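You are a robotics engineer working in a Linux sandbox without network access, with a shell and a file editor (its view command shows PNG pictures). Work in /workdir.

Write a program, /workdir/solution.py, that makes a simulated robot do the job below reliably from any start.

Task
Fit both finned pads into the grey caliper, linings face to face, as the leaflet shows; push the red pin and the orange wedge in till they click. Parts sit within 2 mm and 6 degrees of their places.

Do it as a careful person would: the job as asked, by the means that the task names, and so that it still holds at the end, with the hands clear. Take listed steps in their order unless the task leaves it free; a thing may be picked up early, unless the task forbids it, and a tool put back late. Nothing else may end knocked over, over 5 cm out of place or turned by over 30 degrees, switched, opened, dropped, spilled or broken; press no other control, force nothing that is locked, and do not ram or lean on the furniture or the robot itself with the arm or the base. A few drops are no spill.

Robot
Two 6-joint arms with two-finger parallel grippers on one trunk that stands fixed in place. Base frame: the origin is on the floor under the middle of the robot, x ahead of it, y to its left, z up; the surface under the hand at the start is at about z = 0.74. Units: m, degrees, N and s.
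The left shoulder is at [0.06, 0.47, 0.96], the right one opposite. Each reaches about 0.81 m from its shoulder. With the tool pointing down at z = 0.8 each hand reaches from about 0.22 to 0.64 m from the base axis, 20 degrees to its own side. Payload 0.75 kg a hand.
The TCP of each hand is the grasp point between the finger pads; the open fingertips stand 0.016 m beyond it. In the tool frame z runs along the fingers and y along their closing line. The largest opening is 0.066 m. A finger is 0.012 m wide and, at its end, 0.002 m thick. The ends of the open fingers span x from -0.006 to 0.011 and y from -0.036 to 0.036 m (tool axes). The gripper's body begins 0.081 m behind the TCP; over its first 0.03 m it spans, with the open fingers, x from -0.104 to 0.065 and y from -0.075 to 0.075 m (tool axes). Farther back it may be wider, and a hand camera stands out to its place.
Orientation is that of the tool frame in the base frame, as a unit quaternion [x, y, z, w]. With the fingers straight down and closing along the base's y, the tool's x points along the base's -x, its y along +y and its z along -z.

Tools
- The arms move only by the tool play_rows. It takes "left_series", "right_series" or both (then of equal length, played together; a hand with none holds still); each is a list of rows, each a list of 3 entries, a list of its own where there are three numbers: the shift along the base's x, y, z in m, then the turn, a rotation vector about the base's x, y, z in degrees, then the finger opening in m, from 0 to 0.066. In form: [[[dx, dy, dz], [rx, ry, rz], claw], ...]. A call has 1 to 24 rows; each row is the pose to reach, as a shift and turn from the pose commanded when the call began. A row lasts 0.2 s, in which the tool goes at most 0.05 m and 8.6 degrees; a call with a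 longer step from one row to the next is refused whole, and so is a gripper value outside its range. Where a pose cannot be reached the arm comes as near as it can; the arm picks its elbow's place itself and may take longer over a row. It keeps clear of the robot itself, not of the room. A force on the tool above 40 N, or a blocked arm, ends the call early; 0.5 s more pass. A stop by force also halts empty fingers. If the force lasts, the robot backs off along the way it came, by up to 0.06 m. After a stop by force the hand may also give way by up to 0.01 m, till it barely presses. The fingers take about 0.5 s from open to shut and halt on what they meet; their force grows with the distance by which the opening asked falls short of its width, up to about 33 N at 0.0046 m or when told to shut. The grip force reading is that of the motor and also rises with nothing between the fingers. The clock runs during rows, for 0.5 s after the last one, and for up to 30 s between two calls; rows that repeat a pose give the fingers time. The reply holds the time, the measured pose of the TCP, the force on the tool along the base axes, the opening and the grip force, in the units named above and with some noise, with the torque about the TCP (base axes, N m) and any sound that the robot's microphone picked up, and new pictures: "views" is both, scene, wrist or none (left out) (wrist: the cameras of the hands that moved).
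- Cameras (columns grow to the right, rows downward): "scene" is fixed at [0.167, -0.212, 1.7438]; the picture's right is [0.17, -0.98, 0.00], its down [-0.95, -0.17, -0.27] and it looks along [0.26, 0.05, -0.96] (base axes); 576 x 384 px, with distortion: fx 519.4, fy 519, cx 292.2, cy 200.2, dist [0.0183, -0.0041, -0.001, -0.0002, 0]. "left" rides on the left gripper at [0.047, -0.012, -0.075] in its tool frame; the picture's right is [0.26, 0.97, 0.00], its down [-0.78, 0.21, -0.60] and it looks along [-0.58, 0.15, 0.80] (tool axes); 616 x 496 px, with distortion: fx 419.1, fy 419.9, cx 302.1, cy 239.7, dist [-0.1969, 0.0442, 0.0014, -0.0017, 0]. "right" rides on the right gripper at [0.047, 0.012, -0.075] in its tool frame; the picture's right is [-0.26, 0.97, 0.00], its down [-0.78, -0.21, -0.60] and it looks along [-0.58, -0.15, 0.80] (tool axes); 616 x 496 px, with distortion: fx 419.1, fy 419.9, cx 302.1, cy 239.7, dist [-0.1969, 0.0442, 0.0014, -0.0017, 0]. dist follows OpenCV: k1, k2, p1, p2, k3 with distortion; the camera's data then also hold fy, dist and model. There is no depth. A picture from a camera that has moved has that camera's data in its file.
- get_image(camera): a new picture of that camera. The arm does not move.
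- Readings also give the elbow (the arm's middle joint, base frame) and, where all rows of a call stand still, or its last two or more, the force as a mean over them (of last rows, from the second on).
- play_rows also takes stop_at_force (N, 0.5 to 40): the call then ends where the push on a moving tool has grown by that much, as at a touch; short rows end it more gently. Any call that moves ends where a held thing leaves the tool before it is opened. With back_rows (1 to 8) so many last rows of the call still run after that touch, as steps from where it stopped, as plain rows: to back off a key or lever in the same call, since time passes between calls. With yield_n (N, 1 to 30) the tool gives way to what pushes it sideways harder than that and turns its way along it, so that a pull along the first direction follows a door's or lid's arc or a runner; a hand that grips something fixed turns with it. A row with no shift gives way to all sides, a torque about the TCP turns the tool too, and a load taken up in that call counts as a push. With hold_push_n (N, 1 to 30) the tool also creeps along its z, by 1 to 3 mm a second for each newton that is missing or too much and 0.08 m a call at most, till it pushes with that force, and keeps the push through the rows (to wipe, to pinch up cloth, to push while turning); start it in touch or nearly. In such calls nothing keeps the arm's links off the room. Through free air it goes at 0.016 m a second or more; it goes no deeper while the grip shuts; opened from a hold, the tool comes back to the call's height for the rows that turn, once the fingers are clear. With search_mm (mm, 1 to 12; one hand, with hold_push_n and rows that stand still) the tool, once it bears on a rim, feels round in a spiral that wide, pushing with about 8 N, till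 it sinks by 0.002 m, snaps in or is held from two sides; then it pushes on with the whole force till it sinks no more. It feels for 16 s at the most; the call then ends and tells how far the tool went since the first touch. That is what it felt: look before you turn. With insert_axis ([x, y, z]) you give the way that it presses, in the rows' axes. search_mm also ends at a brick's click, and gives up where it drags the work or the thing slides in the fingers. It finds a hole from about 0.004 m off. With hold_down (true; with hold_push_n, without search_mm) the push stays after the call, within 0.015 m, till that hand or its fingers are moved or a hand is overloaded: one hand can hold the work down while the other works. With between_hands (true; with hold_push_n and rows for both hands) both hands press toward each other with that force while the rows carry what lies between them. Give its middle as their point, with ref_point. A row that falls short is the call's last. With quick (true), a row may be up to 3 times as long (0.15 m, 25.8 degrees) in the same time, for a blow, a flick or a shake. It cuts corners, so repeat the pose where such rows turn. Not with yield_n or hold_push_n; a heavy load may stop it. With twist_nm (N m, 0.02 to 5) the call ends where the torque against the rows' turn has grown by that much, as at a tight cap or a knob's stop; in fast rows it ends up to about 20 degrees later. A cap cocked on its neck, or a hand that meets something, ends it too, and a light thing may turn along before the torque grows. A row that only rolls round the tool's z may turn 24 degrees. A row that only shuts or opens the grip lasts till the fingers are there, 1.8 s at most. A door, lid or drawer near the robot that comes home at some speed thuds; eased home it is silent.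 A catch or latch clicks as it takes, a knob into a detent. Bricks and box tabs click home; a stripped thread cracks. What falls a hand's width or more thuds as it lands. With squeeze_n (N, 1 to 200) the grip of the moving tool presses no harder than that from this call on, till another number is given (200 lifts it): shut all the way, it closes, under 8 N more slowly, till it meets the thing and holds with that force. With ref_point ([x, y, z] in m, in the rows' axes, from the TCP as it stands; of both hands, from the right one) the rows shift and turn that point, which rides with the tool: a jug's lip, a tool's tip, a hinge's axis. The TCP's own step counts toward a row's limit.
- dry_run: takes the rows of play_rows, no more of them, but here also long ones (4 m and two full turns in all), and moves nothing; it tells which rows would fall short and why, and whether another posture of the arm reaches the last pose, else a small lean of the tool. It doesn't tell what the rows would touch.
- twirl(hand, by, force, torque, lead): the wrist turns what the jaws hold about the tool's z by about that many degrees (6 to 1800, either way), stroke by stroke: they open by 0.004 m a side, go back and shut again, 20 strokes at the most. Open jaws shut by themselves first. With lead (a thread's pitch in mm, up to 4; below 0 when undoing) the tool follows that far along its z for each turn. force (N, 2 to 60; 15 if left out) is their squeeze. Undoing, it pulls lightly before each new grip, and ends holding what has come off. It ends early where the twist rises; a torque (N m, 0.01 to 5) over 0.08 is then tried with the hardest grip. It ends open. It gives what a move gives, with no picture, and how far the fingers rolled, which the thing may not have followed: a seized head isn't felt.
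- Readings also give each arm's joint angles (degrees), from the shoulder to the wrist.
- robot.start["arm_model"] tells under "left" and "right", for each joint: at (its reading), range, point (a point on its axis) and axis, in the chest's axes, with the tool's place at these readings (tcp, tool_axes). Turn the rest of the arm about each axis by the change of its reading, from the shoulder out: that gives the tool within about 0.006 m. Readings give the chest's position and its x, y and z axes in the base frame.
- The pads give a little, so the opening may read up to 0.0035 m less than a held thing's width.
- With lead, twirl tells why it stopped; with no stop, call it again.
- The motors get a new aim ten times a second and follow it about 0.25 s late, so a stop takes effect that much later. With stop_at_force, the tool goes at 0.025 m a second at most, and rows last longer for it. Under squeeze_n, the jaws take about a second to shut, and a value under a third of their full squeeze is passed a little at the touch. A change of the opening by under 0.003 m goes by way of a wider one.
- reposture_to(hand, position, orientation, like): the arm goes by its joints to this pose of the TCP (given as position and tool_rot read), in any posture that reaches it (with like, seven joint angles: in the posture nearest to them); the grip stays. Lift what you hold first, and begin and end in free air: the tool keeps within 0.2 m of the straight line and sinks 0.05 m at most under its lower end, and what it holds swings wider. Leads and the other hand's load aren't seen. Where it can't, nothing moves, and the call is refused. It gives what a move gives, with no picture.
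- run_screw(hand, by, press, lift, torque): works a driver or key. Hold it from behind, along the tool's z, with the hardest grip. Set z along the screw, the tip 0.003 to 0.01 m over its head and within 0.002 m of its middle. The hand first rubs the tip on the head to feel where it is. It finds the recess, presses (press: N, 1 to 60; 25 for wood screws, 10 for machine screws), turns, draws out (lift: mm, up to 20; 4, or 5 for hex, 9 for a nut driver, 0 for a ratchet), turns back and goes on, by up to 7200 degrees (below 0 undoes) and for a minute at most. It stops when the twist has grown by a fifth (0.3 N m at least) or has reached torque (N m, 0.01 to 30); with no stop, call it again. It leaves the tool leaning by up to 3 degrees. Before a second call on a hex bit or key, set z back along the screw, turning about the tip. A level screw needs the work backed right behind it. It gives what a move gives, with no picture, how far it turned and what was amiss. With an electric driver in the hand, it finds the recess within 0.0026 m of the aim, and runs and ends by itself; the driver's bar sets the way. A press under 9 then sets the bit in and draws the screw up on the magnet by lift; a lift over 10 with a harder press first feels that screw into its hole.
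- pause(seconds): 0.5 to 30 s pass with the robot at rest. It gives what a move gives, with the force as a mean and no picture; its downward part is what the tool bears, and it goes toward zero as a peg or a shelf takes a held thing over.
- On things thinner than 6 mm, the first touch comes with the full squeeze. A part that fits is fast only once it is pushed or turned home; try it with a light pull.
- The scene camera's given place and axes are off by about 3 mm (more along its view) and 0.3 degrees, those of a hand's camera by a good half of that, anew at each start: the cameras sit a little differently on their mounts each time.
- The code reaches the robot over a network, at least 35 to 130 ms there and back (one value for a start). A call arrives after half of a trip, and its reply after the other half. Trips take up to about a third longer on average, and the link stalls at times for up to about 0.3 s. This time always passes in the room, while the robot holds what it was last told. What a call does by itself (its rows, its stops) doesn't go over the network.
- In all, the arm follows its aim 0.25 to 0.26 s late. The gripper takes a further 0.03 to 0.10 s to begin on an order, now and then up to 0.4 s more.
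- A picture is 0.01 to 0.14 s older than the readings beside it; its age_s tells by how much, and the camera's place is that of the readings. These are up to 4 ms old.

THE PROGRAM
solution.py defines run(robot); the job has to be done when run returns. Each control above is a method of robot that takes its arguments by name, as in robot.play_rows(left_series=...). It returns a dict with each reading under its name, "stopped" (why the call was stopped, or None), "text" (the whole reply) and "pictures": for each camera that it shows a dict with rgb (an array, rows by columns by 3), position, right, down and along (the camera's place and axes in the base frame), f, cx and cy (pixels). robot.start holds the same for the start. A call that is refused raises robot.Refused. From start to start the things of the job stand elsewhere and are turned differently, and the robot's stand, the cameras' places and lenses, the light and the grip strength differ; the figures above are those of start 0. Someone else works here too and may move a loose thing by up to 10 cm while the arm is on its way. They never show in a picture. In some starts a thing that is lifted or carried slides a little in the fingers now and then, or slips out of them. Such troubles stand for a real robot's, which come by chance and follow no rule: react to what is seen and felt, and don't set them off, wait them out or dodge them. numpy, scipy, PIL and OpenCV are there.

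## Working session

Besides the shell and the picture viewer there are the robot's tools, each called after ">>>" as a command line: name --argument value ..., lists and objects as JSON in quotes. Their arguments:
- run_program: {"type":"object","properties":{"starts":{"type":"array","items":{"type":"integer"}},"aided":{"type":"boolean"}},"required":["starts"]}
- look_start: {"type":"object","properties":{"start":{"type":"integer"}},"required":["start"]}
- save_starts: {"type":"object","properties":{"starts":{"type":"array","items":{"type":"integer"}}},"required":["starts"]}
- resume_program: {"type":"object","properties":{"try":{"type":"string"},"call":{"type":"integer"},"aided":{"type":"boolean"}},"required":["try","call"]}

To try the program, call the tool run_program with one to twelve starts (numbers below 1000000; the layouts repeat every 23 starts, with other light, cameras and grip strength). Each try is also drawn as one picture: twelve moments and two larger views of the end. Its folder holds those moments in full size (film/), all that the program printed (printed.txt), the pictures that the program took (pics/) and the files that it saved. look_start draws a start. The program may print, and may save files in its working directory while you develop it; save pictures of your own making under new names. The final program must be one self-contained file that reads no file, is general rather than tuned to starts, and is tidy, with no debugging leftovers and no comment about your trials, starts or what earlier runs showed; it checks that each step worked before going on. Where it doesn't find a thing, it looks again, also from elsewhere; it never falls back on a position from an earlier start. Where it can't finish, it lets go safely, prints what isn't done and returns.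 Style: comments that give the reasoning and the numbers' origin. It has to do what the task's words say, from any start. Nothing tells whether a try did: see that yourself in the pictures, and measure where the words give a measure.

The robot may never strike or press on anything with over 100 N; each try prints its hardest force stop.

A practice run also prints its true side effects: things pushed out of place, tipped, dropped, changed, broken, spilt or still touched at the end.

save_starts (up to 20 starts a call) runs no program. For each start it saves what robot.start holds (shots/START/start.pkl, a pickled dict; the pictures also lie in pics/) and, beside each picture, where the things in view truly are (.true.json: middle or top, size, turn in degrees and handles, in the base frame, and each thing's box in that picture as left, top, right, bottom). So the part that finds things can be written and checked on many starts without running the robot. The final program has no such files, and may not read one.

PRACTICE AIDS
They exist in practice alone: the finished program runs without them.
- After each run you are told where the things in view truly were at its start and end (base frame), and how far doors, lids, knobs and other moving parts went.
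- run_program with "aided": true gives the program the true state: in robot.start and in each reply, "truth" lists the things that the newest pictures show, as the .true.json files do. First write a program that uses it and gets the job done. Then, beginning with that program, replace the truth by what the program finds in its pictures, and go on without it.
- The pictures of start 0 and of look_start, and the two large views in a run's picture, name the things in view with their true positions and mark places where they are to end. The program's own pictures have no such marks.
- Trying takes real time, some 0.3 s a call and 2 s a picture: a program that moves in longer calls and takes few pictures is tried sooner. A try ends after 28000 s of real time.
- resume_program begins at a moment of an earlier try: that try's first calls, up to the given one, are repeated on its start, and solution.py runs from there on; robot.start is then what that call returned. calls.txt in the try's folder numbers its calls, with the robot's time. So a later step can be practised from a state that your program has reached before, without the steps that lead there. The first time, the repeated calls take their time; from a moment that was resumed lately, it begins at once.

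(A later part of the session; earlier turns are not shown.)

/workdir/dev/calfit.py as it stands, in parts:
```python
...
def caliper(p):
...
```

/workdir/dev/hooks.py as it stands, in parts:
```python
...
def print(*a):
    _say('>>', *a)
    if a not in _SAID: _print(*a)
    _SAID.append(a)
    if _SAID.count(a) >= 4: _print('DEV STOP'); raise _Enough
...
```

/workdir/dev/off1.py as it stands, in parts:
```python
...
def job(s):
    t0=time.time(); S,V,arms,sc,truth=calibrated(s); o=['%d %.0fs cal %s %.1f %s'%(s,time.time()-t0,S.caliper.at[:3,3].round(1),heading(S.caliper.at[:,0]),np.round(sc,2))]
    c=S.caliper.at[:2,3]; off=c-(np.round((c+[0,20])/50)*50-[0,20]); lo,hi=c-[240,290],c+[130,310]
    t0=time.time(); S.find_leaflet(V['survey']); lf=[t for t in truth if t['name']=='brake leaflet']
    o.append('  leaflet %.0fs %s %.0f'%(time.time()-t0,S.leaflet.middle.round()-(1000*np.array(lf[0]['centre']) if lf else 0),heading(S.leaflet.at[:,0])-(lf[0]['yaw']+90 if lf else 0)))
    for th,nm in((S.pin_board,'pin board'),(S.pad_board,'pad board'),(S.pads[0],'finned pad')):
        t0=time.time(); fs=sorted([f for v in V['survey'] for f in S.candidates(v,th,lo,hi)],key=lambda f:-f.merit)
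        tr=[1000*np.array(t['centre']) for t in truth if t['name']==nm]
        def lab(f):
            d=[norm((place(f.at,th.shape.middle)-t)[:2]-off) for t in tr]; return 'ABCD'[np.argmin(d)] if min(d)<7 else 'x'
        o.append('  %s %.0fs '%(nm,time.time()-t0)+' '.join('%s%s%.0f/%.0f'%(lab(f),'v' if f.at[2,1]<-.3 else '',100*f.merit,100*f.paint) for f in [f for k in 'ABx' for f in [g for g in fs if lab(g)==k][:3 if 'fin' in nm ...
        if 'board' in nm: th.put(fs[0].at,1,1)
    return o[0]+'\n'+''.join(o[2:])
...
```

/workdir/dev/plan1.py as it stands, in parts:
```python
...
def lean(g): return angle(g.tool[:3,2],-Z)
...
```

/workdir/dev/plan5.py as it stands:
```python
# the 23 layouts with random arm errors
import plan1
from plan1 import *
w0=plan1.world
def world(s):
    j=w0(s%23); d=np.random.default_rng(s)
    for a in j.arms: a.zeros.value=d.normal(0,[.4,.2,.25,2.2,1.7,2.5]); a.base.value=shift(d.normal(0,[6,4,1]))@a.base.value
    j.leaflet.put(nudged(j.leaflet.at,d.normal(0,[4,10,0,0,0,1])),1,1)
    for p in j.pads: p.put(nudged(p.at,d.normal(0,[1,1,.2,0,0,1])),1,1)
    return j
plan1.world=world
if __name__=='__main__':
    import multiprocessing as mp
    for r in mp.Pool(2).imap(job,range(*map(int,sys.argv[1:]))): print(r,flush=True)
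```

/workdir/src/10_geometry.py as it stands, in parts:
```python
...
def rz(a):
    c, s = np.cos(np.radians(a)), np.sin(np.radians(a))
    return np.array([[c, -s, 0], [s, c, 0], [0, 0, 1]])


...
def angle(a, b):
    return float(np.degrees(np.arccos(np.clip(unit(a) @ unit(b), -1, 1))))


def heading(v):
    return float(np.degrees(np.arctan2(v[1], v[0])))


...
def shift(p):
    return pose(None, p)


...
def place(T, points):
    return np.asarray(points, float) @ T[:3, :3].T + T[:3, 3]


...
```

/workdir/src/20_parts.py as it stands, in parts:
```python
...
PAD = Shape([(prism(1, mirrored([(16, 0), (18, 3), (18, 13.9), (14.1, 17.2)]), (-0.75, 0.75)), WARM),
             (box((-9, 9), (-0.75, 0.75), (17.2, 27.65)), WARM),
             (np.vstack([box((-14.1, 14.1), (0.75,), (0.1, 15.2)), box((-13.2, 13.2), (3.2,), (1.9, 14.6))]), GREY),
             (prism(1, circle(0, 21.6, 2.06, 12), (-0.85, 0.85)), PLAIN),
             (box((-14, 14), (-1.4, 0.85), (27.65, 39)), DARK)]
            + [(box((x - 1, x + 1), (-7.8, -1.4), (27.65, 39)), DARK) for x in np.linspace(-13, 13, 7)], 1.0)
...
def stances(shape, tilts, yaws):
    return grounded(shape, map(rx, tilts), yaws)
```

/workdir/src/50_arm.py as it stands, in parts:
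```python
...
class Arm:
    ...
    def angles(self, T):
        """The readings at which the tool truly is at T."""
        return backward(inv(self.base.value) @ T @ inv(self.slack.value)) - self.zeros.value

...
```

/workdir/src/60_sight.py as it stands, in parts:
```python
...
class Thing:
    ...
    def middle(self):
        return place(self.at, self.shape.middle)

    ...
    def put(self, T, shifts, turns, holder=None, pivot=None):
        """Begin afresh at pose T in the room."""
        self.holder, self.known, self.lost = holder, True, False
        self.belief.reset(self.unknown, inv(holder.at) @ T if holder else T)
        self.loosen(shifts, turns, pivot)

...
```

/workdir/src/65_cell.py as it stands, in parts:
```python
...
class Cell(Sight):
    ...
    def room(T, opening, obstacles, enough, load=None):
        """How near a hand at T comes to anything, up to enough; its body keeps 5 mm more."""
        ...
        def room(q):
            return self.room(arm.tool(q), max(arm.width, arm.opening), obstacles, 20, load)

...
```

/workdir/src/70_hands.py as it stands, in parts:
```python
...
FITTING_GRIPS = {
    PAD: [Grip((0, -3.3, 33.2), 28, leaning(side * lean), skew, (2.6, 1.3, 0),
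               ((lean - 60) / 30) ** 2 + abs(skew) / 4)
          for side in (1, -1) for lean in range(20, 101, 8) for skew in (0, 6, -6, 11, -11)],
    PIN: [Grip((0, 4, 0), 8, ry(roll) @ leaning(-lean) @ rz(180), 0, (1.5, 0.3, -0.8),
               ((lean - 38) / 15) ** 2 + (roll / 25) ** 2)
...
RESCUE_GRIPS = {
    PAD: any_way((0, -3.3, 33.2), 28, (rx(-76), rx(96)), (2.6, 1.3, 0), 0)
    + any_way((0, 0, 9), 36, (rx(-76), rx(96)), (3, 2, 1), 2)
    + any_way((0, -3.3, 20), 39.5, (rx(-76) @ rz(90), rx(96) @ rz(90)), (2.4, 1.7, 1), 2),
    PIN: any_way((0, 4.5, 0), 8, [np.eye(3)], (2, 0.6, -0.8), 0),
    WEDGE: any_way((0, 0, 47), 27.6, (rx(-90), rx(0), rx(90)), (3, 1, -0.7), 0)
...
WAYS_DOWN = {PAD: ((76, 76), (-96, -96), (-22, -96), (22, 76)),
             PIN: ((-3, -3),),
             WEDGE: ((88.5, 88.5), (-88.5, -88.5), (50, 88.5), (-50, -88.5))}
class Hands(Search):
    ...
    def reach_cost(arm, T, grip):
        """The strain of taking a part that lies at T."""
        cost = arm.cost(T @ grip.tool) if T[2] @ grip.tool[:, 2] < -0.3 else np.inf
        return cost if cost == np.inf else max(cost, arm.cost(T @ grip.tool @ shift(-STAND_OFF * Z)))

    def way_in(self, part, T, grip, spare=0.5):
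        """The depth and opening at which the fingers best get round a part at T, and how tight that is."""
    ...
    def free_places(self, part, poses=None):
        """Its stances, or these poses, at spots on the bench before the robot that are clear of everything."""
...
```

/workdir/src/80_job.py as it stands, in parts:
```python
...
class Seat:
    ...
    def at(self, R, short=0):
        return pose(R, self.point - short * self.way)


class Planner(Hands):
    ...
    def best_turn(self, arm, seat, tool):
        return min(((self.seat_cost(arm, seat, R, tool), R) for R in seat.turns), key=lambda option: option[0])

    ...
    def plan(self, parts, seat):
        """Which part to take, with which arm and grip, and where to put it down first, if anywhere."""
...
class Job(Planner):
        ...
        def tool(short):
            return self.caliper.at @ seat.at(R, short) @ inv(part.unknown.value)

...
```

```bash
cd /workdir && cat > dev/l22.py <<'E'
from plan5 import *
def one(s):
    j=world(s); seat=j.seats[0]; p=j.plan(j.pads,seat)[0]; p.put(j.caliper.at@seat.at(seat.turns[0]),1,1,j.caliper)
    th=[x for x in j.pads if x is not p][0]; seat=j.seats[1]; o=['%d zeros %s'%(s,j.arms[1].zeros.value.round(1))]
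    pr=j.plan_relay
    def pr2(part,tilts,*a):
        r=pr(part,tilts,*a); o.append('%s:%.1f'%(tilts[0],r[1])); return r
    j.plan_relay=pr2
    for _ in range(4):
        d=min((g.cost+j.best_turn(a,seat,g.square)[0]+j.reach_cost(a,th.at,g)+(j.way_in(th,th.at,g)[1] if j.reach_cost(a,th.at,g)<np.inf else 0),lean(g)) for a in j.arms[1:] for g in FITTING_GRIPS[PAD])
        o.append('\n   direct %.1f (lean %.0f)'%d)
        _,arm,g,T=j.plan([th],seat); o.append('-> %s%.0f/%.0f'%(arm.name[0],g.width,lean(g)))
        if T is None: break
        tl=round(90-heading(T[2,1:])); fl=dict(WAYS_DOWN[th.shape])[tl] if abs(tl) in (22,50) else None; T=T if fl is None else shift([*place(T,th.shape.middle)[:2],740])@stances(th.shape,[fl],[heading(T[:,0])])[0]; th.put(T,1,1)
        o.append('put %s yaw %.0f tilt %d'%(th.middle[:2].round(),heading(T[:,0]),tl))
    return ' '.join(o)
import multiprocessing as mp
for r in mp.Pool(2).imap(one,range(22,22+23*int(sys.argv[1]),23)): print(r,flush=True)
E
timeout 560 python3 dev/l22.py 14
```

```text
22 zeros [-0.3  0.1  0.3  4.7  1.5  4. ] 
   direct inf (lean 20) 76:16.0 -96:inf -22:inf 22:inf -> l28/106 put [295.   0.] yaw 0 tilt 76 
   direct inf (lean 20) 76:12.1 -96:inf -22:inf 22:12.1 -> r28/76 put [295.   0.] yaw 0 tilt 76 
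   direct inf (lean 20) 76:12.1 -96:inf -22:inf 22:12.1 -> r28/76 put [295.   0.] yaw 0 tilt 76 
   direct inf (lean 20) 76:12.1 -96:inf -22:inf 22:12.1 -> r28/76 put [295.   0.] yaw 0 tilt 76
45 zeros [ 0.2 -0.  -0.2 -1.5 -0.4 -2.5] 
   direct inf (lean 20) 76:17.6 -96:inf -22:inf 22:inf -> l28/106 put [295.   0.] yaw 0 tilt 76 
   direct inf (lean 20) 76:12.1 -96:inf -22:5.2 22:12.1 -> r28/46 put [295. 140.] yaw 180 tilt -22 
   direct 0.3 (lean 76) -> l28/60
68 zeros [ 0.3  0.1 -0.5  3.1  1.2  1.7] 
   direct inf (lean 20) 76:17.1 -96:inf -22:inf 22:inf -> l28/106 put [295.   0.] yaw 0 tilt 76 
   direct inf (lean 20) 76:12.1 -96:inf -22:3.9 22:12.1 -> r28/46 put [415.  60.] yaw 100 tilt -22 
   direct 0.5 (lean 76) -> l28/68
91 zeros [-0.2  0.1  0.2  0.2  2.4 -2.1] 
   direct inf (lean 20) 76:15.8 -96:inf -22:inf 22:inf -> l28/106 put [295.   0.] yaw 0 tilt 76 
   direct inf (lean 20) 76:12.1 -96:inf -22:3.8 22:12.1 -> r28/46 put [415.  60.] yaw 100 tilt -22 
   direct 0.5 (lean 76) -> l28/68
114 zeros [-0.3 -0.1  0.   1.9  0.7 -2. ] 
   direct inf (lean 20) 76:17.9 -96:inf -22:inf 22:inf -> l28/106 put [295.   0.] yaw 0 tilt 76 
   direct inf (lean 20) 76:12.1 -96:inf -22:3.9 22:12.1 -> r28/46 put [415.  60.] yaw 100 tilt -22 
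   direct 0.5 (lean 76) -> l28/68
137 zeros [ 0.8  0.3 -0.3 -0.8 -0.1  2.4] 
   direct inf (lean 20) 76:16.3 -96:inf -22:inf 22:inf -> l28/106 put [295.   0.] yaw 0 tilt 76 
   direct inf (lean 20) 76:12.1 -96:inf -22:inf 22:12.1 -> r28/76 put [295.   0.] yaw 0 tilt 76 
   direct inf (lean 20) 76:12.1 -96:inf -22:inf 22:12.1 -> r28/76 put [295.   0.] yaw 0 tilt 76 
   direct inf (lean 20) 76:12.1 -96:inf -22:inf 22:12.1 -> r28/76 put [295.   0.] yaw 0 tilt 76
160 zeros [ 0.1  0.1 -0.   0.3  0.2  1.4] 
   direct inf (lean 20) 76:15.4 -96:inf -22:inf 22:inf -> l28/106 put [295.   0.] yaw 0 tilt 76 
   direct inf (lean 20) 76:12.1 -96:inf -22:inf 22:12.1 -> r28/76 put [295.   0.] yaw 0 tilt 76 
   direct inf (lean 20) 76:12.1 -96:inf -22:inf 22:12.1 -> r28/76 put [295.   0.] yaw 0 tilt 76 
   direct inf (lean 20) 76:12.1 -96:inf -22:inf 22:12.1 -> r28/76 put [295.   0.] yaw 0 tilt 76
183 zeros [ 0.1  0.2 -0.3  0.2 -1.3 -0.1] 
   direct inf (lean 20) 76:15.4 -96:inf -22:inf 22:inf -> l28/106 put [295.   0.] yaw 0 tilt 76 
   direct inf (lean 20) 76:12.1 -96:inf -22:3.2 22:12.1 -> r28/46 put [375. 120.] yaw 120 tilt -22 
   direct 0.3 (lean 76) -> l28/60
206 zeros [ 0.5 -0.1 -0.2 -0.8  1.   2. ] 
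   direct inf (lean 20) 76:18.4 -96:inf -22:inf 22:inf -> l28/106 put [295.   0.] yaw 0 tilt 76 
   direct inf (lean 20) 76:12.1 -96:inf -22:3.7 22:12.1 -> r28/46 put [415.  60.] yaw 100 tilt -22 
   direct 0.5 (lean 76) -> l28/68
229 zeros [-0.6  0.  -0.2  3.   0.4  0.2] 
   direct inf (lean 20) 76:15.7 -96:inf -22:inf 22:inf -> l36/96 put [295.   0.] yaw 0 tilt 76 
   direct inf (lean 20) 76:12.1 -96:inf -22:3.8 22:12.1 -> r28/46 put [415.  60.] yaw 100 tilt -22 
   direct 0.5 (lean 76) -> l28/68
252 zeros [ 0.1 -0.1 -0.1  1.9 -1.7  0.6] 
   direct inf (lean 20) 76:16.6 -96:inf -22:inf 22:inf -> l28/106 put [295.   0.] yaw 0 tilt 76 
   direct inf (lean 20) 76:12.1 -96:inf -22:3.7 22:12.1 -> r28/46 put [415.  60.] yaw 100 tilt -22 
   direct 0.5 (lean 76) -> l28/68
275 zeros [ 0.4  0.1  0.8  3.  -0.1  1.3] 
   direct inf (lean 20) 76:15.6 -96:inf -22:inf 22:inf -> l28/106 put [295.   0.] yaw 0 tilt 76 
   direct inf (lean 20) 76:12.1 -96:inf -22:3.7 22:12.1 -> r28/46 put [415.  60.] yaw 100 tilt -22 
   direct 0.5 (lean 76) -> l28/68
298 zeros [ 0.2  0.4 -0.4 -1.  -0.2  2.4] 
   direct inf (lean 20) 76:15.4 -96:inf -22:inf 22:inf -> l28/106 put [295.   0.] yaw 0 tilt 76 
   direct inf (lean 20) 76:12.1 -96:inf -22:3.8 22:12.1 -> r28/46 put [415.  60.] yaw 100 tilt -22 
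   direct 0.5 (lean 76) -> l28/68
321 zeros [-0.3  0.1 -0.  -0.4  0.5  0.3] 
   direct inf (lean 20) 76:15.8 -96:inf -22:inf 22:inf -> l28/106 put [295.   0.] yaw 0 tilt 76 
   direct inf (lean 20) 76:12.1 -96:inf -22:inf 22:12.1 -> r28/76 put [295.   0.] yaw 0 tilt 76 
   direct inf (lean 20) 76:12.1 -96:inf -22:inf 22:12.1 -> r28/76 put [295.   0.] yaw 0 tilt 76 
   direct inf (lean 20) 76:12.1 -96:inf -22:inf 22:12.1 -> r28/76 put [295.   0.] yaw 0 tilt 76
```

```bash
cd /workdir; cat > dev/l22b.py <<'E'
from plan5 import *
for s in (22,160,321,68):
    j=world(s); th=j.pads[0]; j.pads[1].put(j.caliper.at@j.seats[0].at(rz(0)),1,1,j.caliper)
    L=j.free_places(th,stances(PAD,[76],[0])); print(s,'right zeros',j.arms[0].zeros.value.round(1),j.arms[0].base.value[:3,3].round(), 'spots',[tuple(place(T,PAD.middle)[:2].round().astype(int).tolist()) for T in L] if s==22 else '')
    th.put(L[0],1,1); T0=j.caliper.at@shift(5*Z)@stances(PAD,[-22],[0])[0]
    G=[g for g in RESCUE_GRIPS[PAD] if j.room(T0@g.square,g.width+8,[j.bench],2)>1 and th.at[2]@g.tool[:,2]<-.3 and j.way_in(th,th.at,g)[1]<np.inf]
    for g in G:
        print('  w%.0f lean %.0f skew %.0f cam %.1f'%(g.width,lean(g),90-angle(g.tool[:3,2],X),g.tool[2,0]),'way %.1f'%j.way_in(th,th.at,g)[1],*['%s %.1f %s'%(a.name[0],j.reach_cost(a,th.at,g),a.angles(th.at@g.tool).round()) for a in j.arms])
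    if s in (22,160):
      for T in L[:6]:
        print('   ',place(T,PAD.middle)[:2].round(),' '.join('%3.0f'%min(j.reach_cost(j.arms[0],shift([*place(T,PAD.middle)[:2],740])@stances(PAD,[76],[y])[0],g) for g in G) for y in range(-100,101,20)))
E
python3 dev/l22b.py
```

```text
22 right zeros [-0.6 -0.2 -0.3 -1.4  2.5 -4. ] [  66. -465.  960.] spots [(295, 0), (295, 60), (335, 80), (295, -40), (375, 80), (295, 100), (335, 120), (295, -80), (375, 120), (295, 140), (415, 60), (335, 160)]
  w28 lean 46 skew 0 cam -0.7 way 0.3 r 0.5 [ 57.  37. 106.  55.  18. 102.] l inf [-68.  81.  11.   7. 114.  20.]
  w28 lean 47 skew -8 cam -0.7 way 2.6 r 0.0 [ 53.  39. 101.  53.  29. 102.] l inf [-65.  81.  11.   0. 116.  19.]
  w28 lean 47 skew 8 cam -0.7 way 1.0 r inf [ 60.  35. 110.  54.   7. 105.] l inf [-70.  81.  11.  14. 111.  21.]
    [295.   0.] inf inf inf inf   1   0   0   0   0   0   4
    [295.  60.] inf inf inf inf   1   0   0   0   0 inf inf
    [335.  80.] inf inf inf   1   0   0   0   0 inf inf inf
    [295. -40.] inf inf inf inf   1   0   0   0   0   0   0
    [375.  80.] inf inf   0   0   0   0   0   0 inf inf inf
    [295. 100.] inf inf inf inf   0   0   0   0   1 inf inf
160 right zeros [-0.5  0.1 -0.2  0.4 -0.2 -5.7] [  70. -471.  961.] spots 
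  w28 lean 46 skew 0 cam -0.7 way 0.3 r 0.2 [ 58.  37. 105.  52.  20. 105.] l inf [-69.  81.  11.  11. 115.  22.]
  w28 lean 47 skew -8 cam -0.7 way 2.6 r 0.0 [ 54.  39. 100.  51.  31. 104.] l inf [-67.  82.  11.   4. 117.  21.]
  w28 lean 47 skew 8 cam -0.7 way 1.0 r inf [ 61.  36. 109.  50.   9. 110.] l inf [-72.  82.  11.  18. 112.  22.]
    [295.   0.] inf inf inf inf   1   0   0   0   0   0 inf
    [295.  60.] inf inf inf inf   0   0   0   0   0 inf inf
    [335.  80.] inf inf inf   1   0   0   0   0 inf inf inf
    [295. -40.] inf inf inf inf   1   0   0   0   0   0   0
    [375.  80.] inf inf   0   0   0   0   0   0 inf inf inf
    [295. 100.] inf inf inf inf   0   0   0   0   2 inf inf
321 right zeros [-0.3  0.1 -0.4 -3.3 -0.7 -0.3] [  63. -474.  962.] spots 
  w28 lean 46 skew 0 cam -0.7 way 0.3 r 0.1 [ 57.  38. 103.  54.  21. 101.] l inf [-68.  81.  11.  12. 115.  23.]
  w28 lean 47 skew -8 cam -0.7 way 2.6 r 0.0 [ 54.  40.  99.  54.  32. 100.] l inf [-66.  81.  11.   5. 117.  23.]
  w28 lean 47 skew 8 cam -0.7 way 1.0 r inf [ 60.  36. 107.  51.  11. 107.] l inf [-71.  82.  11.  19. 112.  24.]
68 right zeros [0.7 0.2 0.2 0.  2.2 2. ] [  60. -469.  959.] spots 
  w28 lean 46 skew 0 cam -0.7 way 0.3 r 0.4 [ 55.  37. 104.  51.  19.  98.] l inf [-69.  82.  12.   9. 114.  22.]
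  w28 lean 47 skew -8 cam -0.7 way 2.6 r 0.0 [52. 39. 99. 51. 30. 97.] l inf [-66.  82.  12.   2. 116.  21.]
  w28 lean 47 skew 8 cam -0.7 way 1.0 r inf [ 59.  35. 108.  49.   8. 103.] l inf [-71.  82.  12.  15. 111.  23.]
```

```bash
cd /workdir && ls src dev keep && wc -l src/*
```

```text
dev:
awk.py
ba0.py
base0.py
big.py
bite.py
boardfit.py
body.pkl
body.py
body2.py
body3.pkl
body3.py
body4.py
build.py
cal1.pkl
cal2.pkl
calfit.py
calfit2.py
calinit.pkl
calpos.pkl
crowd.py
d1.py
d2.py
d3.py
diag.py
diag2.py
draw.py
drops.py
e1.py
e2.py
e3.py
e4.py
e5.py
e6.py
ed.py
err1.pkl
err1.py
err2.py
err3.py
fing.py
fing2.pkl
fing2.py
fr1.py
fr2.py
hooks.py
insp2.py
kin0.py
kp.py
l17.py
l22.py
l22b.py
lagfit.py
lev.py
lib.py
maha.pkl
maha.py
meas.py
mkres.py
moved.py
moves.py
mv.py
obs.py
obs2.py
off1.py
own.py
padfit.py
padfit2.py
pb1.py
pb2.pkl
pb2.py
pb3.py
pin2.py
pinfit.py
pinstat.py
plan1.py
plan2.py
plan3.py
plan4.py
plan5.py
rect.py
ref2.py
reinspect.py
replay.py
resee.py
resurvey.py
seated.py
seek1.py
show.py
st1.py
stall.py
sum.sh
t1.py
t190.py
t190b.py
t2.py
t224.py
t3.py
t4.py
t5.py
t6.py
tdist.py
tdrag.py
tend.py
top.py
tr.sh
tres.py
trim.py
tseat.py
ttop.py
views7.pkl
w298.py
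x1.py
x2.py
x3.py
x4.py
x5.py
zoom.py

keep:
solution_044.py
solution_cf15.py
src023
src025
src029
src031
src034
src035
src043
src044

src:
10_geometry.py
20_parts.py
30_view.py
40_belief.py
50_arm.py
60_sight.py
65_cell.py
68_search.py
70_hands.py
80_job.py
   251 src/10_geometry.py
   101 src/20_parts.py
   269 src/30_view.py
    61 src/40_belief.py
   281 src/50_arm.py
   146 src/60_sight.py
   176 src/65_cell.py
   135 src/68_search.py
   240 src/70_hands.py
   370 src/80_job.py
  2030 total
```

```bash
cd /workdir && cat src/80_job*
```

```text
# ---------------------------------------------------------------- the job


class Seat:
    """Where a part belongs, in the caliper's axes, and how it gets there."""

    def __init__(self, name, parts, point, turns, way, mouth, releases):
        self.name, self.parts, self.point, self.way = name, parts, np.array(point, float), way
        self.turns = turns  # the turns in which the part may sit there
        self.mouth = mouth  # how far short of its seat the part first meets the caliper
        self.releases = releases  # how far short of it the fingers may let go; plans keep the last in reserve
        self.shape = parts[0].shape
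        self.part = None  # the part that is known to sit there
        self.tried = False  # whether a part has been brought there, and so may have fallen in
        self.presses = 0  # how often the part in it has been pressed; after two it has to come out
        self.views = []  # the last pictures that showed nothing there
        along = self.shape.corners @ way
        self.nose = along.max() * way
        self.tail = self.shape.corners[along < along.min() + 0.01].mean(0)

    def at(self, R, short=0):
        return pose(R, self.point - short * self.way)


class Planner(Hands):
    """Chooses the part, arm and grip for a seat."""

    def seat_cost(self, arm, seat, R, tool):
        """The strain of bringing a part, held with the tool at this pose in its axes, to its seat."""
        tools = [self.caliper.at @ seat.at(R, short) @ tool for short in (seat.mouth + 12, seat.releases[0])]
        # Strain counts for more here than elsewhere: a stretched arm lands up to 4 mm astray.
        return 2.5 * max(arm.cost(T) for T in tools) + 2 * tools[0][2, 1] ** 2

    def best_turn(self, arm, seat, tool):
        return min(((self.seat_cost(arm, seat, R, tool), R) for R in seat.turns), key=lambda option: option[0])

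    def release(self, part, seat, R, tool, width):
        """How far short of the seat the fingers have to let go; as a last resort they may graze."""
        obstacles = self.obstacles(part)
        for short in seat.releases:
            T, spare = self.caliper.at @ seat.at(R, short) @ tool, 0.7 * (short < seat.releases[-1])
            if all(self.room(T, opening, obstacles, 2) > spare for opening in (width, width + 8)):
                return short
        return np.inf

    def plan(self, parts, seat):
        """Which part to take, with which arm and grip, and where to put it down first, if anywhere."""
        fitting = [(grip.cost + self.best_turn(arm, seat, grip.square)[0], arm, grip)
                   for arm in self.arms for grip in FITTING_GRIPS[seat.shape]]
        fitting = sorted((option for option in fitting if option[0] < np.inf), key=lambda option: option[0])

        @functools.cache
        def early(arm, grip):
            """The cost of letting go early; the hand must have room even if the part swings by 2 degrees."""
            _, R = self.best_turn(arm, seat, grip.square)
            swung = [pose(rx(a), grip.point) @ shift(-grip.point) @ grip.tool for a in (-2, 2)]
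            short = max(self.release(parts[0], seat, R, tool, grip.width) for tool in (grip.square, *swung))
            return short / 10 if short < seat.releases[-1] else np.inf

        best, cost = cheapest([(cost + self.reach_cost(arm, part.at, grip), part, arm, grip, None)
                               for part in parts for cost, arm, grip in fitting],
                              lambda part, arm, grip, _: self.way_in(part, part.at, grip)[1] + early(arm, grip))
        least = cheapest(fitting, early)[1]
        for tilts, part in itertools.product(WAYS_DOWN[seat.shape], parts):
            # A second grip is a second chance to fumble, and toppling a third.
            fumble = 4 + 2 * (tilts[0] != tilts[1])
            if cost > least + fumble + 1:
                relay, more = self.plan_relay(part, tilts, fitting, early)
                if more + fumble < cost:
                    best, cost = [part, *relay[:3]], more + fumble
        return best

    def plan_relay(self, part, tilts, fitting, early):
        """The best arm, grip and pose to put a part down so that one of the fitting grips can then take it."""
        def off_bench(tilt, height, tool, opening):
            T = self.caliper.at @ shift(height * Z) @ stances(part.shape, [tilt], [0])[0]
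            return self.room(T @ tool, opening, [self.bench], 2) > 1

        def rescue(arm, grip):
            fits = off_bench(tilts[0], 5, grip.square, grip.width + 8)
            return self.way_in(part, part.at, grip)[1] if fits else np.inf

        @functools.cache
        def retakes(k):
            return [(cost + self.reach_cost(arm, lying[k], grip), arm, grip) for cost, arm, grip in steep]

        def detour(k):
            """Failing that, it can be put down once more; lying crosswise it is the easiest to get at."""
            return 12 + 4 * abs(lying[k][0, 2])

        def bound(k):
            return min([detour(k)] + [cost for cost, *_ in retakes(k)])

        @functools.cache
        def retake(k):
            _, cost = cheapest(retakes(k), lambda arm, grip: early(arm, grip) + self.way_in(part, lying[k], grip)[1])
            return min(cost, detour(k))

        def tightness(arm, grip, T, k):
            cost = self.drop(part, T, grip.square, grip.width) / 5
            return cost if cost == np.inf else cost + retake(k) - bound(k)

        put, lying = (self.free_places(part, stances(part.shape, [tilt], range(0, 360, 20))) for tilt in tilts)
        steep = [(cost, arm, grip) for cost, arm, grip in fitting
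                 if off_bench(tilts[1], 0, grip.at(grip.depths[-1]), grip.width + 5)][:10]
        rescues = [(grip.cost + self.reach_cost(arm, part.at, grip), arm, grip)
                   for grip in RESCUE_GRIPS[part.shape] for arm in self.arms]
        return cheapest([(cost + self.reach_cost(arm, T, grip) + bound(k), arm, grip, T, k)
                         for cost, arm, grip in itertools.islice(ranked(rescues, rescue), 10)
                         for k, T in enumerate(put)], tightness)


class Job(Planner):
    """Fits the parts in the leaflet's order."""

    def __init__(self, robot):
        super().__init__(robot)
        # The seats follow from the shapes: the pads' holes and the pin lie on the bushing's axis, and
        # the wedge's shoulders on the caliper's top. A pad falls home once its plate is in the pocket.
        drops, rolls = (4, 7, 10, 13, 16), [ry(a) for a in sorted(range(-60, 61, 12), key=abs)]
        self.seats = [Seat("first pad", self.pads, (0, -4.55, 75.2), [rz(0)], -Z, 26, drops),
                      Seat("second pad", self.pads, (0, 4.55, 75.2), [rz(180)], -Z, 26, drops),
                      Seat("pin", [self.pin], (0, -31.9, 96.9), rolls, Y, 40, (0, 4, 20, 23)),
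                      Seat("wedge", [self.wedge], (0, 0, 79.6), [rz(0), rz(180)], -Z, 35, (0, 3, 8, 11))]

    def offset(self, part, seat):
        """How far a part is short of its seat, how far its nose is off the way there, and its slant."""
        T = inv(self.caliper.at) @ part.at
        nose = place(T, seat.nose) - seat.point - seat.nose
        slant = max(angle(T[:3, :3] @ seat.way, seat.way), min(angle(T[:3, 1], R[:, 1]) for R in seat.turns))
        return -nose @ seat.way, norm(np.cross(nose, seat.way)), slant

    def entered(self, part, seat):
        """Whether it is 3 mm in or more."""
        short, aside, slant = self.offset(part, seat)
        # The other pocket lies 9 mm aside; the pin's point jams if it misses the bore, of radius 2 mm.
        astray = aside > (2 if part is self.pin else 3.5) or slant > 15
        return part.known and part in seat.parts and -5 < short < seat.mouth - 3 and not astray

    def withdraw(self, arm, seat):
        """Free the held part from the caliper or from where it lies; the wedge's holder is 13 mm deep."""
        short, aside, _ = self.offset(self.load(arm), seat)
        if aside < 15 and -20 < short < seat.mouth + 10:
            way = -self.caliper.at[:3, :3] @ seat.way
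            self.shove(arm, shift((seat.mouth + 10 - short) * way) @ arm.at, way)
        else:
            arm.follow(arm.line(shift(28 * Z) @ arm.at, 4, arm.nearest), force=0 * Z)
        self.check_hold(arm)
        if self.entered(self.load(arm), seat):
            raise Trouble(f"the {seat.name} does not come out")

    def insert(self, arm, seat):
        """Bring the held part into its seat while the other hand watches from the side, and let go."""
        part = self.load(arm)

        def tool(short):
            return self.caliper.at @ seat.at(R, short) @ inv(part.unknown.value)

        def release():
            hold = inv(part.unknown.value)
            short = self.release(part, seat, R, hold, part.grip.width)
            if short + self.seat_cost(arm, seat, R, hold) == np.inf or norm(gap(hold, part.grip.tool)[3:]) > 25:
                self.errand = arm, arm.q
                raise Trouble(f"the {seat.name} has slid too far in the fingers")
            return short

        def loosen(mm):
            self.check_hold(arm)
            part.loosen((mm, mm / 4, mm), (3 * mm, mm, mm), part.grip.point)

        def glance():
            """The hand's own camera sees the wedge nearly end-on, with too few edges to go by."""
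            if part is self.wedge:
                self.see_fixtures(arm.take_up(arm.picture()), part.middle)
            else:
                self.watch(arm, part)

        def goes_in():
            """Push it to where the fingers let go. If it stops short, it has to be 12 mm in to stay by itself."""
            short = release()
            self.shove(arm, tool(short or -5), self.caliper.at[:3, :3] @ seat.way, gently=7)
            return self.offset(part, seat)[0] < max(short + 3, seat.mouth - 12)

        self.watch(arm, part)
        _, R = self.best_turn(arm, seat, inv(part.unknown.value))
        release()
        seat.tried, seat.presses = True, 0
        self.sounds.clear()
        self.travel(arm, arm.nearest(tool(seat.mouth + 20)))
        loosen(1.5)
        glance()
        # The hand's own camera can't tell how the part has swung about the fingers' closing line.
        # A pad shows best from its copper back; the tall wedge must not crowd the caliper out of the picture.
        views, y = [], np.sign(seat.point[1]) if part in self.pads else -arm.side
        side, below = [-1, 0.4 * y, 0.35], 35 * (part is self.wedge)
        while not (views and self.watch(arm.other, part, views[-1])):
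            if len(views) == 3:
                raise Trouble(f"the {seat.name} is not to be seen in the fingers")
            views.append(self.look_at(part, 185, [arm.other], views, side, [arm.at, tool(0)], below))
        # A move lands about as far astray as the pocket has play: try lightly, look, and aim anew.
        for _ in range(7):
            release()
            arm.settle(tool(seat.mouth + 6), 2)
            loosen(0.4)
            glance()
            self.watch(arm.other, part)
            release()
            arm.settle(tool(seat.mouth + 3), 0.7 + np.abs(seat.way + 0.4 * X))
            arm.glide(tool(seat.mouth - 6), 2, force=0 * Z)
            loosen(0.7)
            if self.watch(arm.other, part) and self.entered(part, seat) and goes_in():
                break
            self.withdraw(arm, seat)
            loosen(2)
            self.watch(arm.other, part)
        else:
            raise Trouble(f"the {seat.name} does not enter the caliper")
        part.put(self.caliper.at @ seat.at(R, max(self.offset(part, seat)[0], 0)), 0.3, 0.7, self.caliper)
        self.let_go(arm)

    def shove(self, arm, goal, way, gently=0):
        """Work the tool along a way to a pose, pushing 3 N harder at each stall. Ends at a click.

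        The arm is ten times stiffer along itself than across: merely aiming ahead would push
        aslant, and jam the pin in its bore. The first so many mm go gently: a part that stands
        on a rim gives by up to 4 mm, and a hard push would flick it out of the fingers."""
        force, steer, fast, begin = 0, 0 * way, self.clicked(), arm.at
        for _ in range(40):
            short = gap(goal, arm.at)[:3] @ way
            limit = 18 if gap(arm.at, begin)[:3] @ way > gently else 6
            if short < 1.5 or force > limit or self.clicked() > fast:
                break
            with contextlib.suppress(Stopped):
                arm.glide(shift(min(3.5 - short, 0) * way) @ goal, 1.5, force * way + steer)
            self.check_hold(arm)
            miss = gap(goal, arm.at)[:3]
            gone = short - miss @ way
            force = max(force + 3 * (gone < min(short, 3.5) / 2) - 2 * (gone > 4), 0)
            # A blocked tool also strays from its line; up to 2 N for each mm bring it back.
            steer = 0.6 * steer + 0.8 * np.clip(miss - (miss @ way) * way, -1.5, 1.5) * (force > 0)
        arm.rest()

    def clicked(self):
        """Whether a catch has taken, and not let go again, since the present part was brought."""
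        return bool(self.sounds) and self.sounds[-1] != "pop"

    def measure(self, part, seat):
        """Look from two sides whether a part is in its seat, and how deep."""
        if not part.known:
            part.put(self.caliper.at @ seat.at(seat.turns[0]), 1, 1)
        views, y = [], 1 if seat.point[1] > 0 else -1
        for side in ([-1, 0.4 * y, 0.35], [-0.4, y, 0.9]):
            views.append(self.look_at(part, 170, self.arms, seat.views, side))
            self.see(views[-1], self.caliper)

        def score(T):
            doubt = part.doubt(T, 0.7, play)
            return np.mean([Fit(view, part.shape, T, doubt, 3 * play, self.others(part)).score for view in views])

        play = 2 if part in self.pads else 1  # degrees by which it rocks in its seat
        T = max((self.caliper.at @ seat.at(seat.turns[0], short) for short in range(0, seat.mouth, 2)), key=score)
        part.put(T, 0.4 + np.abs(seat.way), play, self.caliper)
        if score(T) < self.FAINT or not any([self.see(view, part) for view in views]):
            part.holder, part.known, seat.views = None, False, views
        return part.known

    def press(self, part, seat):
        """Push a part that sits proud home with the leading corner of the shut fingertips."""
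        tail, way = seat.point + part.unknown.value[:3, :3] @ seat.tail, self.caliper.at[:3, :3] @ seat.way
        back = shift(-(self.offset(part, seat)[0] + 5) * way)
        options = []
        for arm, yaw, lean in itertools.product(self.arms, range(-60, 61, 20), (-50, -35, -20, 20, 35, 50)):
            axes = rz(yaw) @ leaning(lean)
            home = self.caliper.at @ pose(axes, tail) @ shift(-TIPS - 5 * np.sign(axes[:, 0] @ seat.way) * X)
            cost = max(arm.cost(T) for T in (home, back @ home))
            options.append((cost + angle(axes[:, 2], seat.way) / 30, arm, home))

        def hindrance(_, home):
            rooms = self.room(home, 0, self.obstacles(part), 2), self.room(back @ home, 0, self.obstacles(), 5) - 3
            return 0 if min(rooms) > 0.7 else np.inf

        best, _ = cheapest(options, hindrance)
        if not best:
            raise Trouble(f"no hand can press the {seat.name} home")
        arm, home = best
        arm.opening = 0
        self.travel(arm, arm.nearest(back @ home @ shift(-25 * Z)))
        arm.settle(back @ home)
        self.shove(arm, shift(5 * way) @ home, way)
        arm.glide(shift(-8 * way) @ arm.at @ shift(-25 * Z), force=0 * Z)

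    def find(self, seat):
        """The part that is in the seat, or else those that could go there, as close looks confirm them."""
        others = [other for other in self.seats if other is not seat]
        parts = [part for part in seat.parts if not any(self.entered(part, other) for other in others)]
        for part in sorted(parts, key=lambda part: not part.known):
            if self.entered(part, seat) or seat.tried and not part.known:
                if self.measure(part, seat):
                    return [part]
                break
        if not all(thing.known and not thing.lost for thing in parts + self.boards):
            self.survey()
        parts = [part for part in parts if part.known and self.inspect(part)]
        if not parts:
            raise Trouble(f"the {seat.name} is not to be found")
        return parts

    def attempt(self, seat):
        """See how things stand, and take the next step towards filling a seat."""
        parts = self.find(seat)
        part = max(parts, key=lambda part: self.entered(part, seat))
        if self.entered(part, seat):
            # A catch that two hard presses can't make click, with the part in place, has taken unheard.
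            if self.offset(part, seat)[0] < 1.5 and (seat.shape is PAD or self.clicked() or seat.presses > 1):
                seat.part = part
                return
            seat.presses += 1
            if seat.presses == 2 and part is self.pin:
                self.seats[0].part = self.seats[1].part = None  # a pad that sits proud would block it
            if seat.presses <= 2:
                return self.press(part, seat)
        plan = self.plan(parts, seat)
        if not plan:
            return self.slide(parts)
        part, arm, grip, stopover = plan
        self.take(part, arm, grip)
        self.withdraw(arm, seat)
        if stopover is None:
            self.insert(arm, seat)
        else:
            self.lay_down(arm, stopover)

    def recover(self, seat):
        """Get both hands empty and clear of the work; a part that has entered its seat stays there."""
        for arm in sorted(self.arms, key=lambda arm: not self.load(arm)):
            for last in (False, False, True):
                with self.trying():
                    part = self.load(arm)
                    if part and (last or self.entered(part, seat) and seat.presses <= 2):
                        part.put(part.at, 2, 4)
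                        self.let_go(arm)
                    elif part:
                        self.withdraw(arm, seat)
                        self.lay_down(arm)
                    elif self.room(arm.at, arm.width, self.obstacles(), 12) < 12:
                        self.let_go(arm)
                    break

    def work(self):
        """Fill the seats in order; a plain job takes ten attempts, which leaves thirty for troubles."""
        for arm in sorted(self.arms, key=lambda arm: -arm.side * arm.at[1, 3]):
            arm.assign(arm.parked)
        for _ in range(40):
            seat = next((seat for seat in self.seats if not seat.part), None)
            if not seat:
                break
            with self.trying():
                self.attempt(seat)
            self.recover(seat)
        for arm in self.arms:
            with self.trying():
                self.travel(arm, arm.parked)


def run(robot):
    """Do the job, and say what is left undone."""
    job = Job(robot)
    job.work()
    missing = [seat.name for seat in job.seats if not seat.part]
    print(f"Not fitted: {', '.join(missing)}." if missing else "Both pads, the pin and the wedge are fitted.")
```

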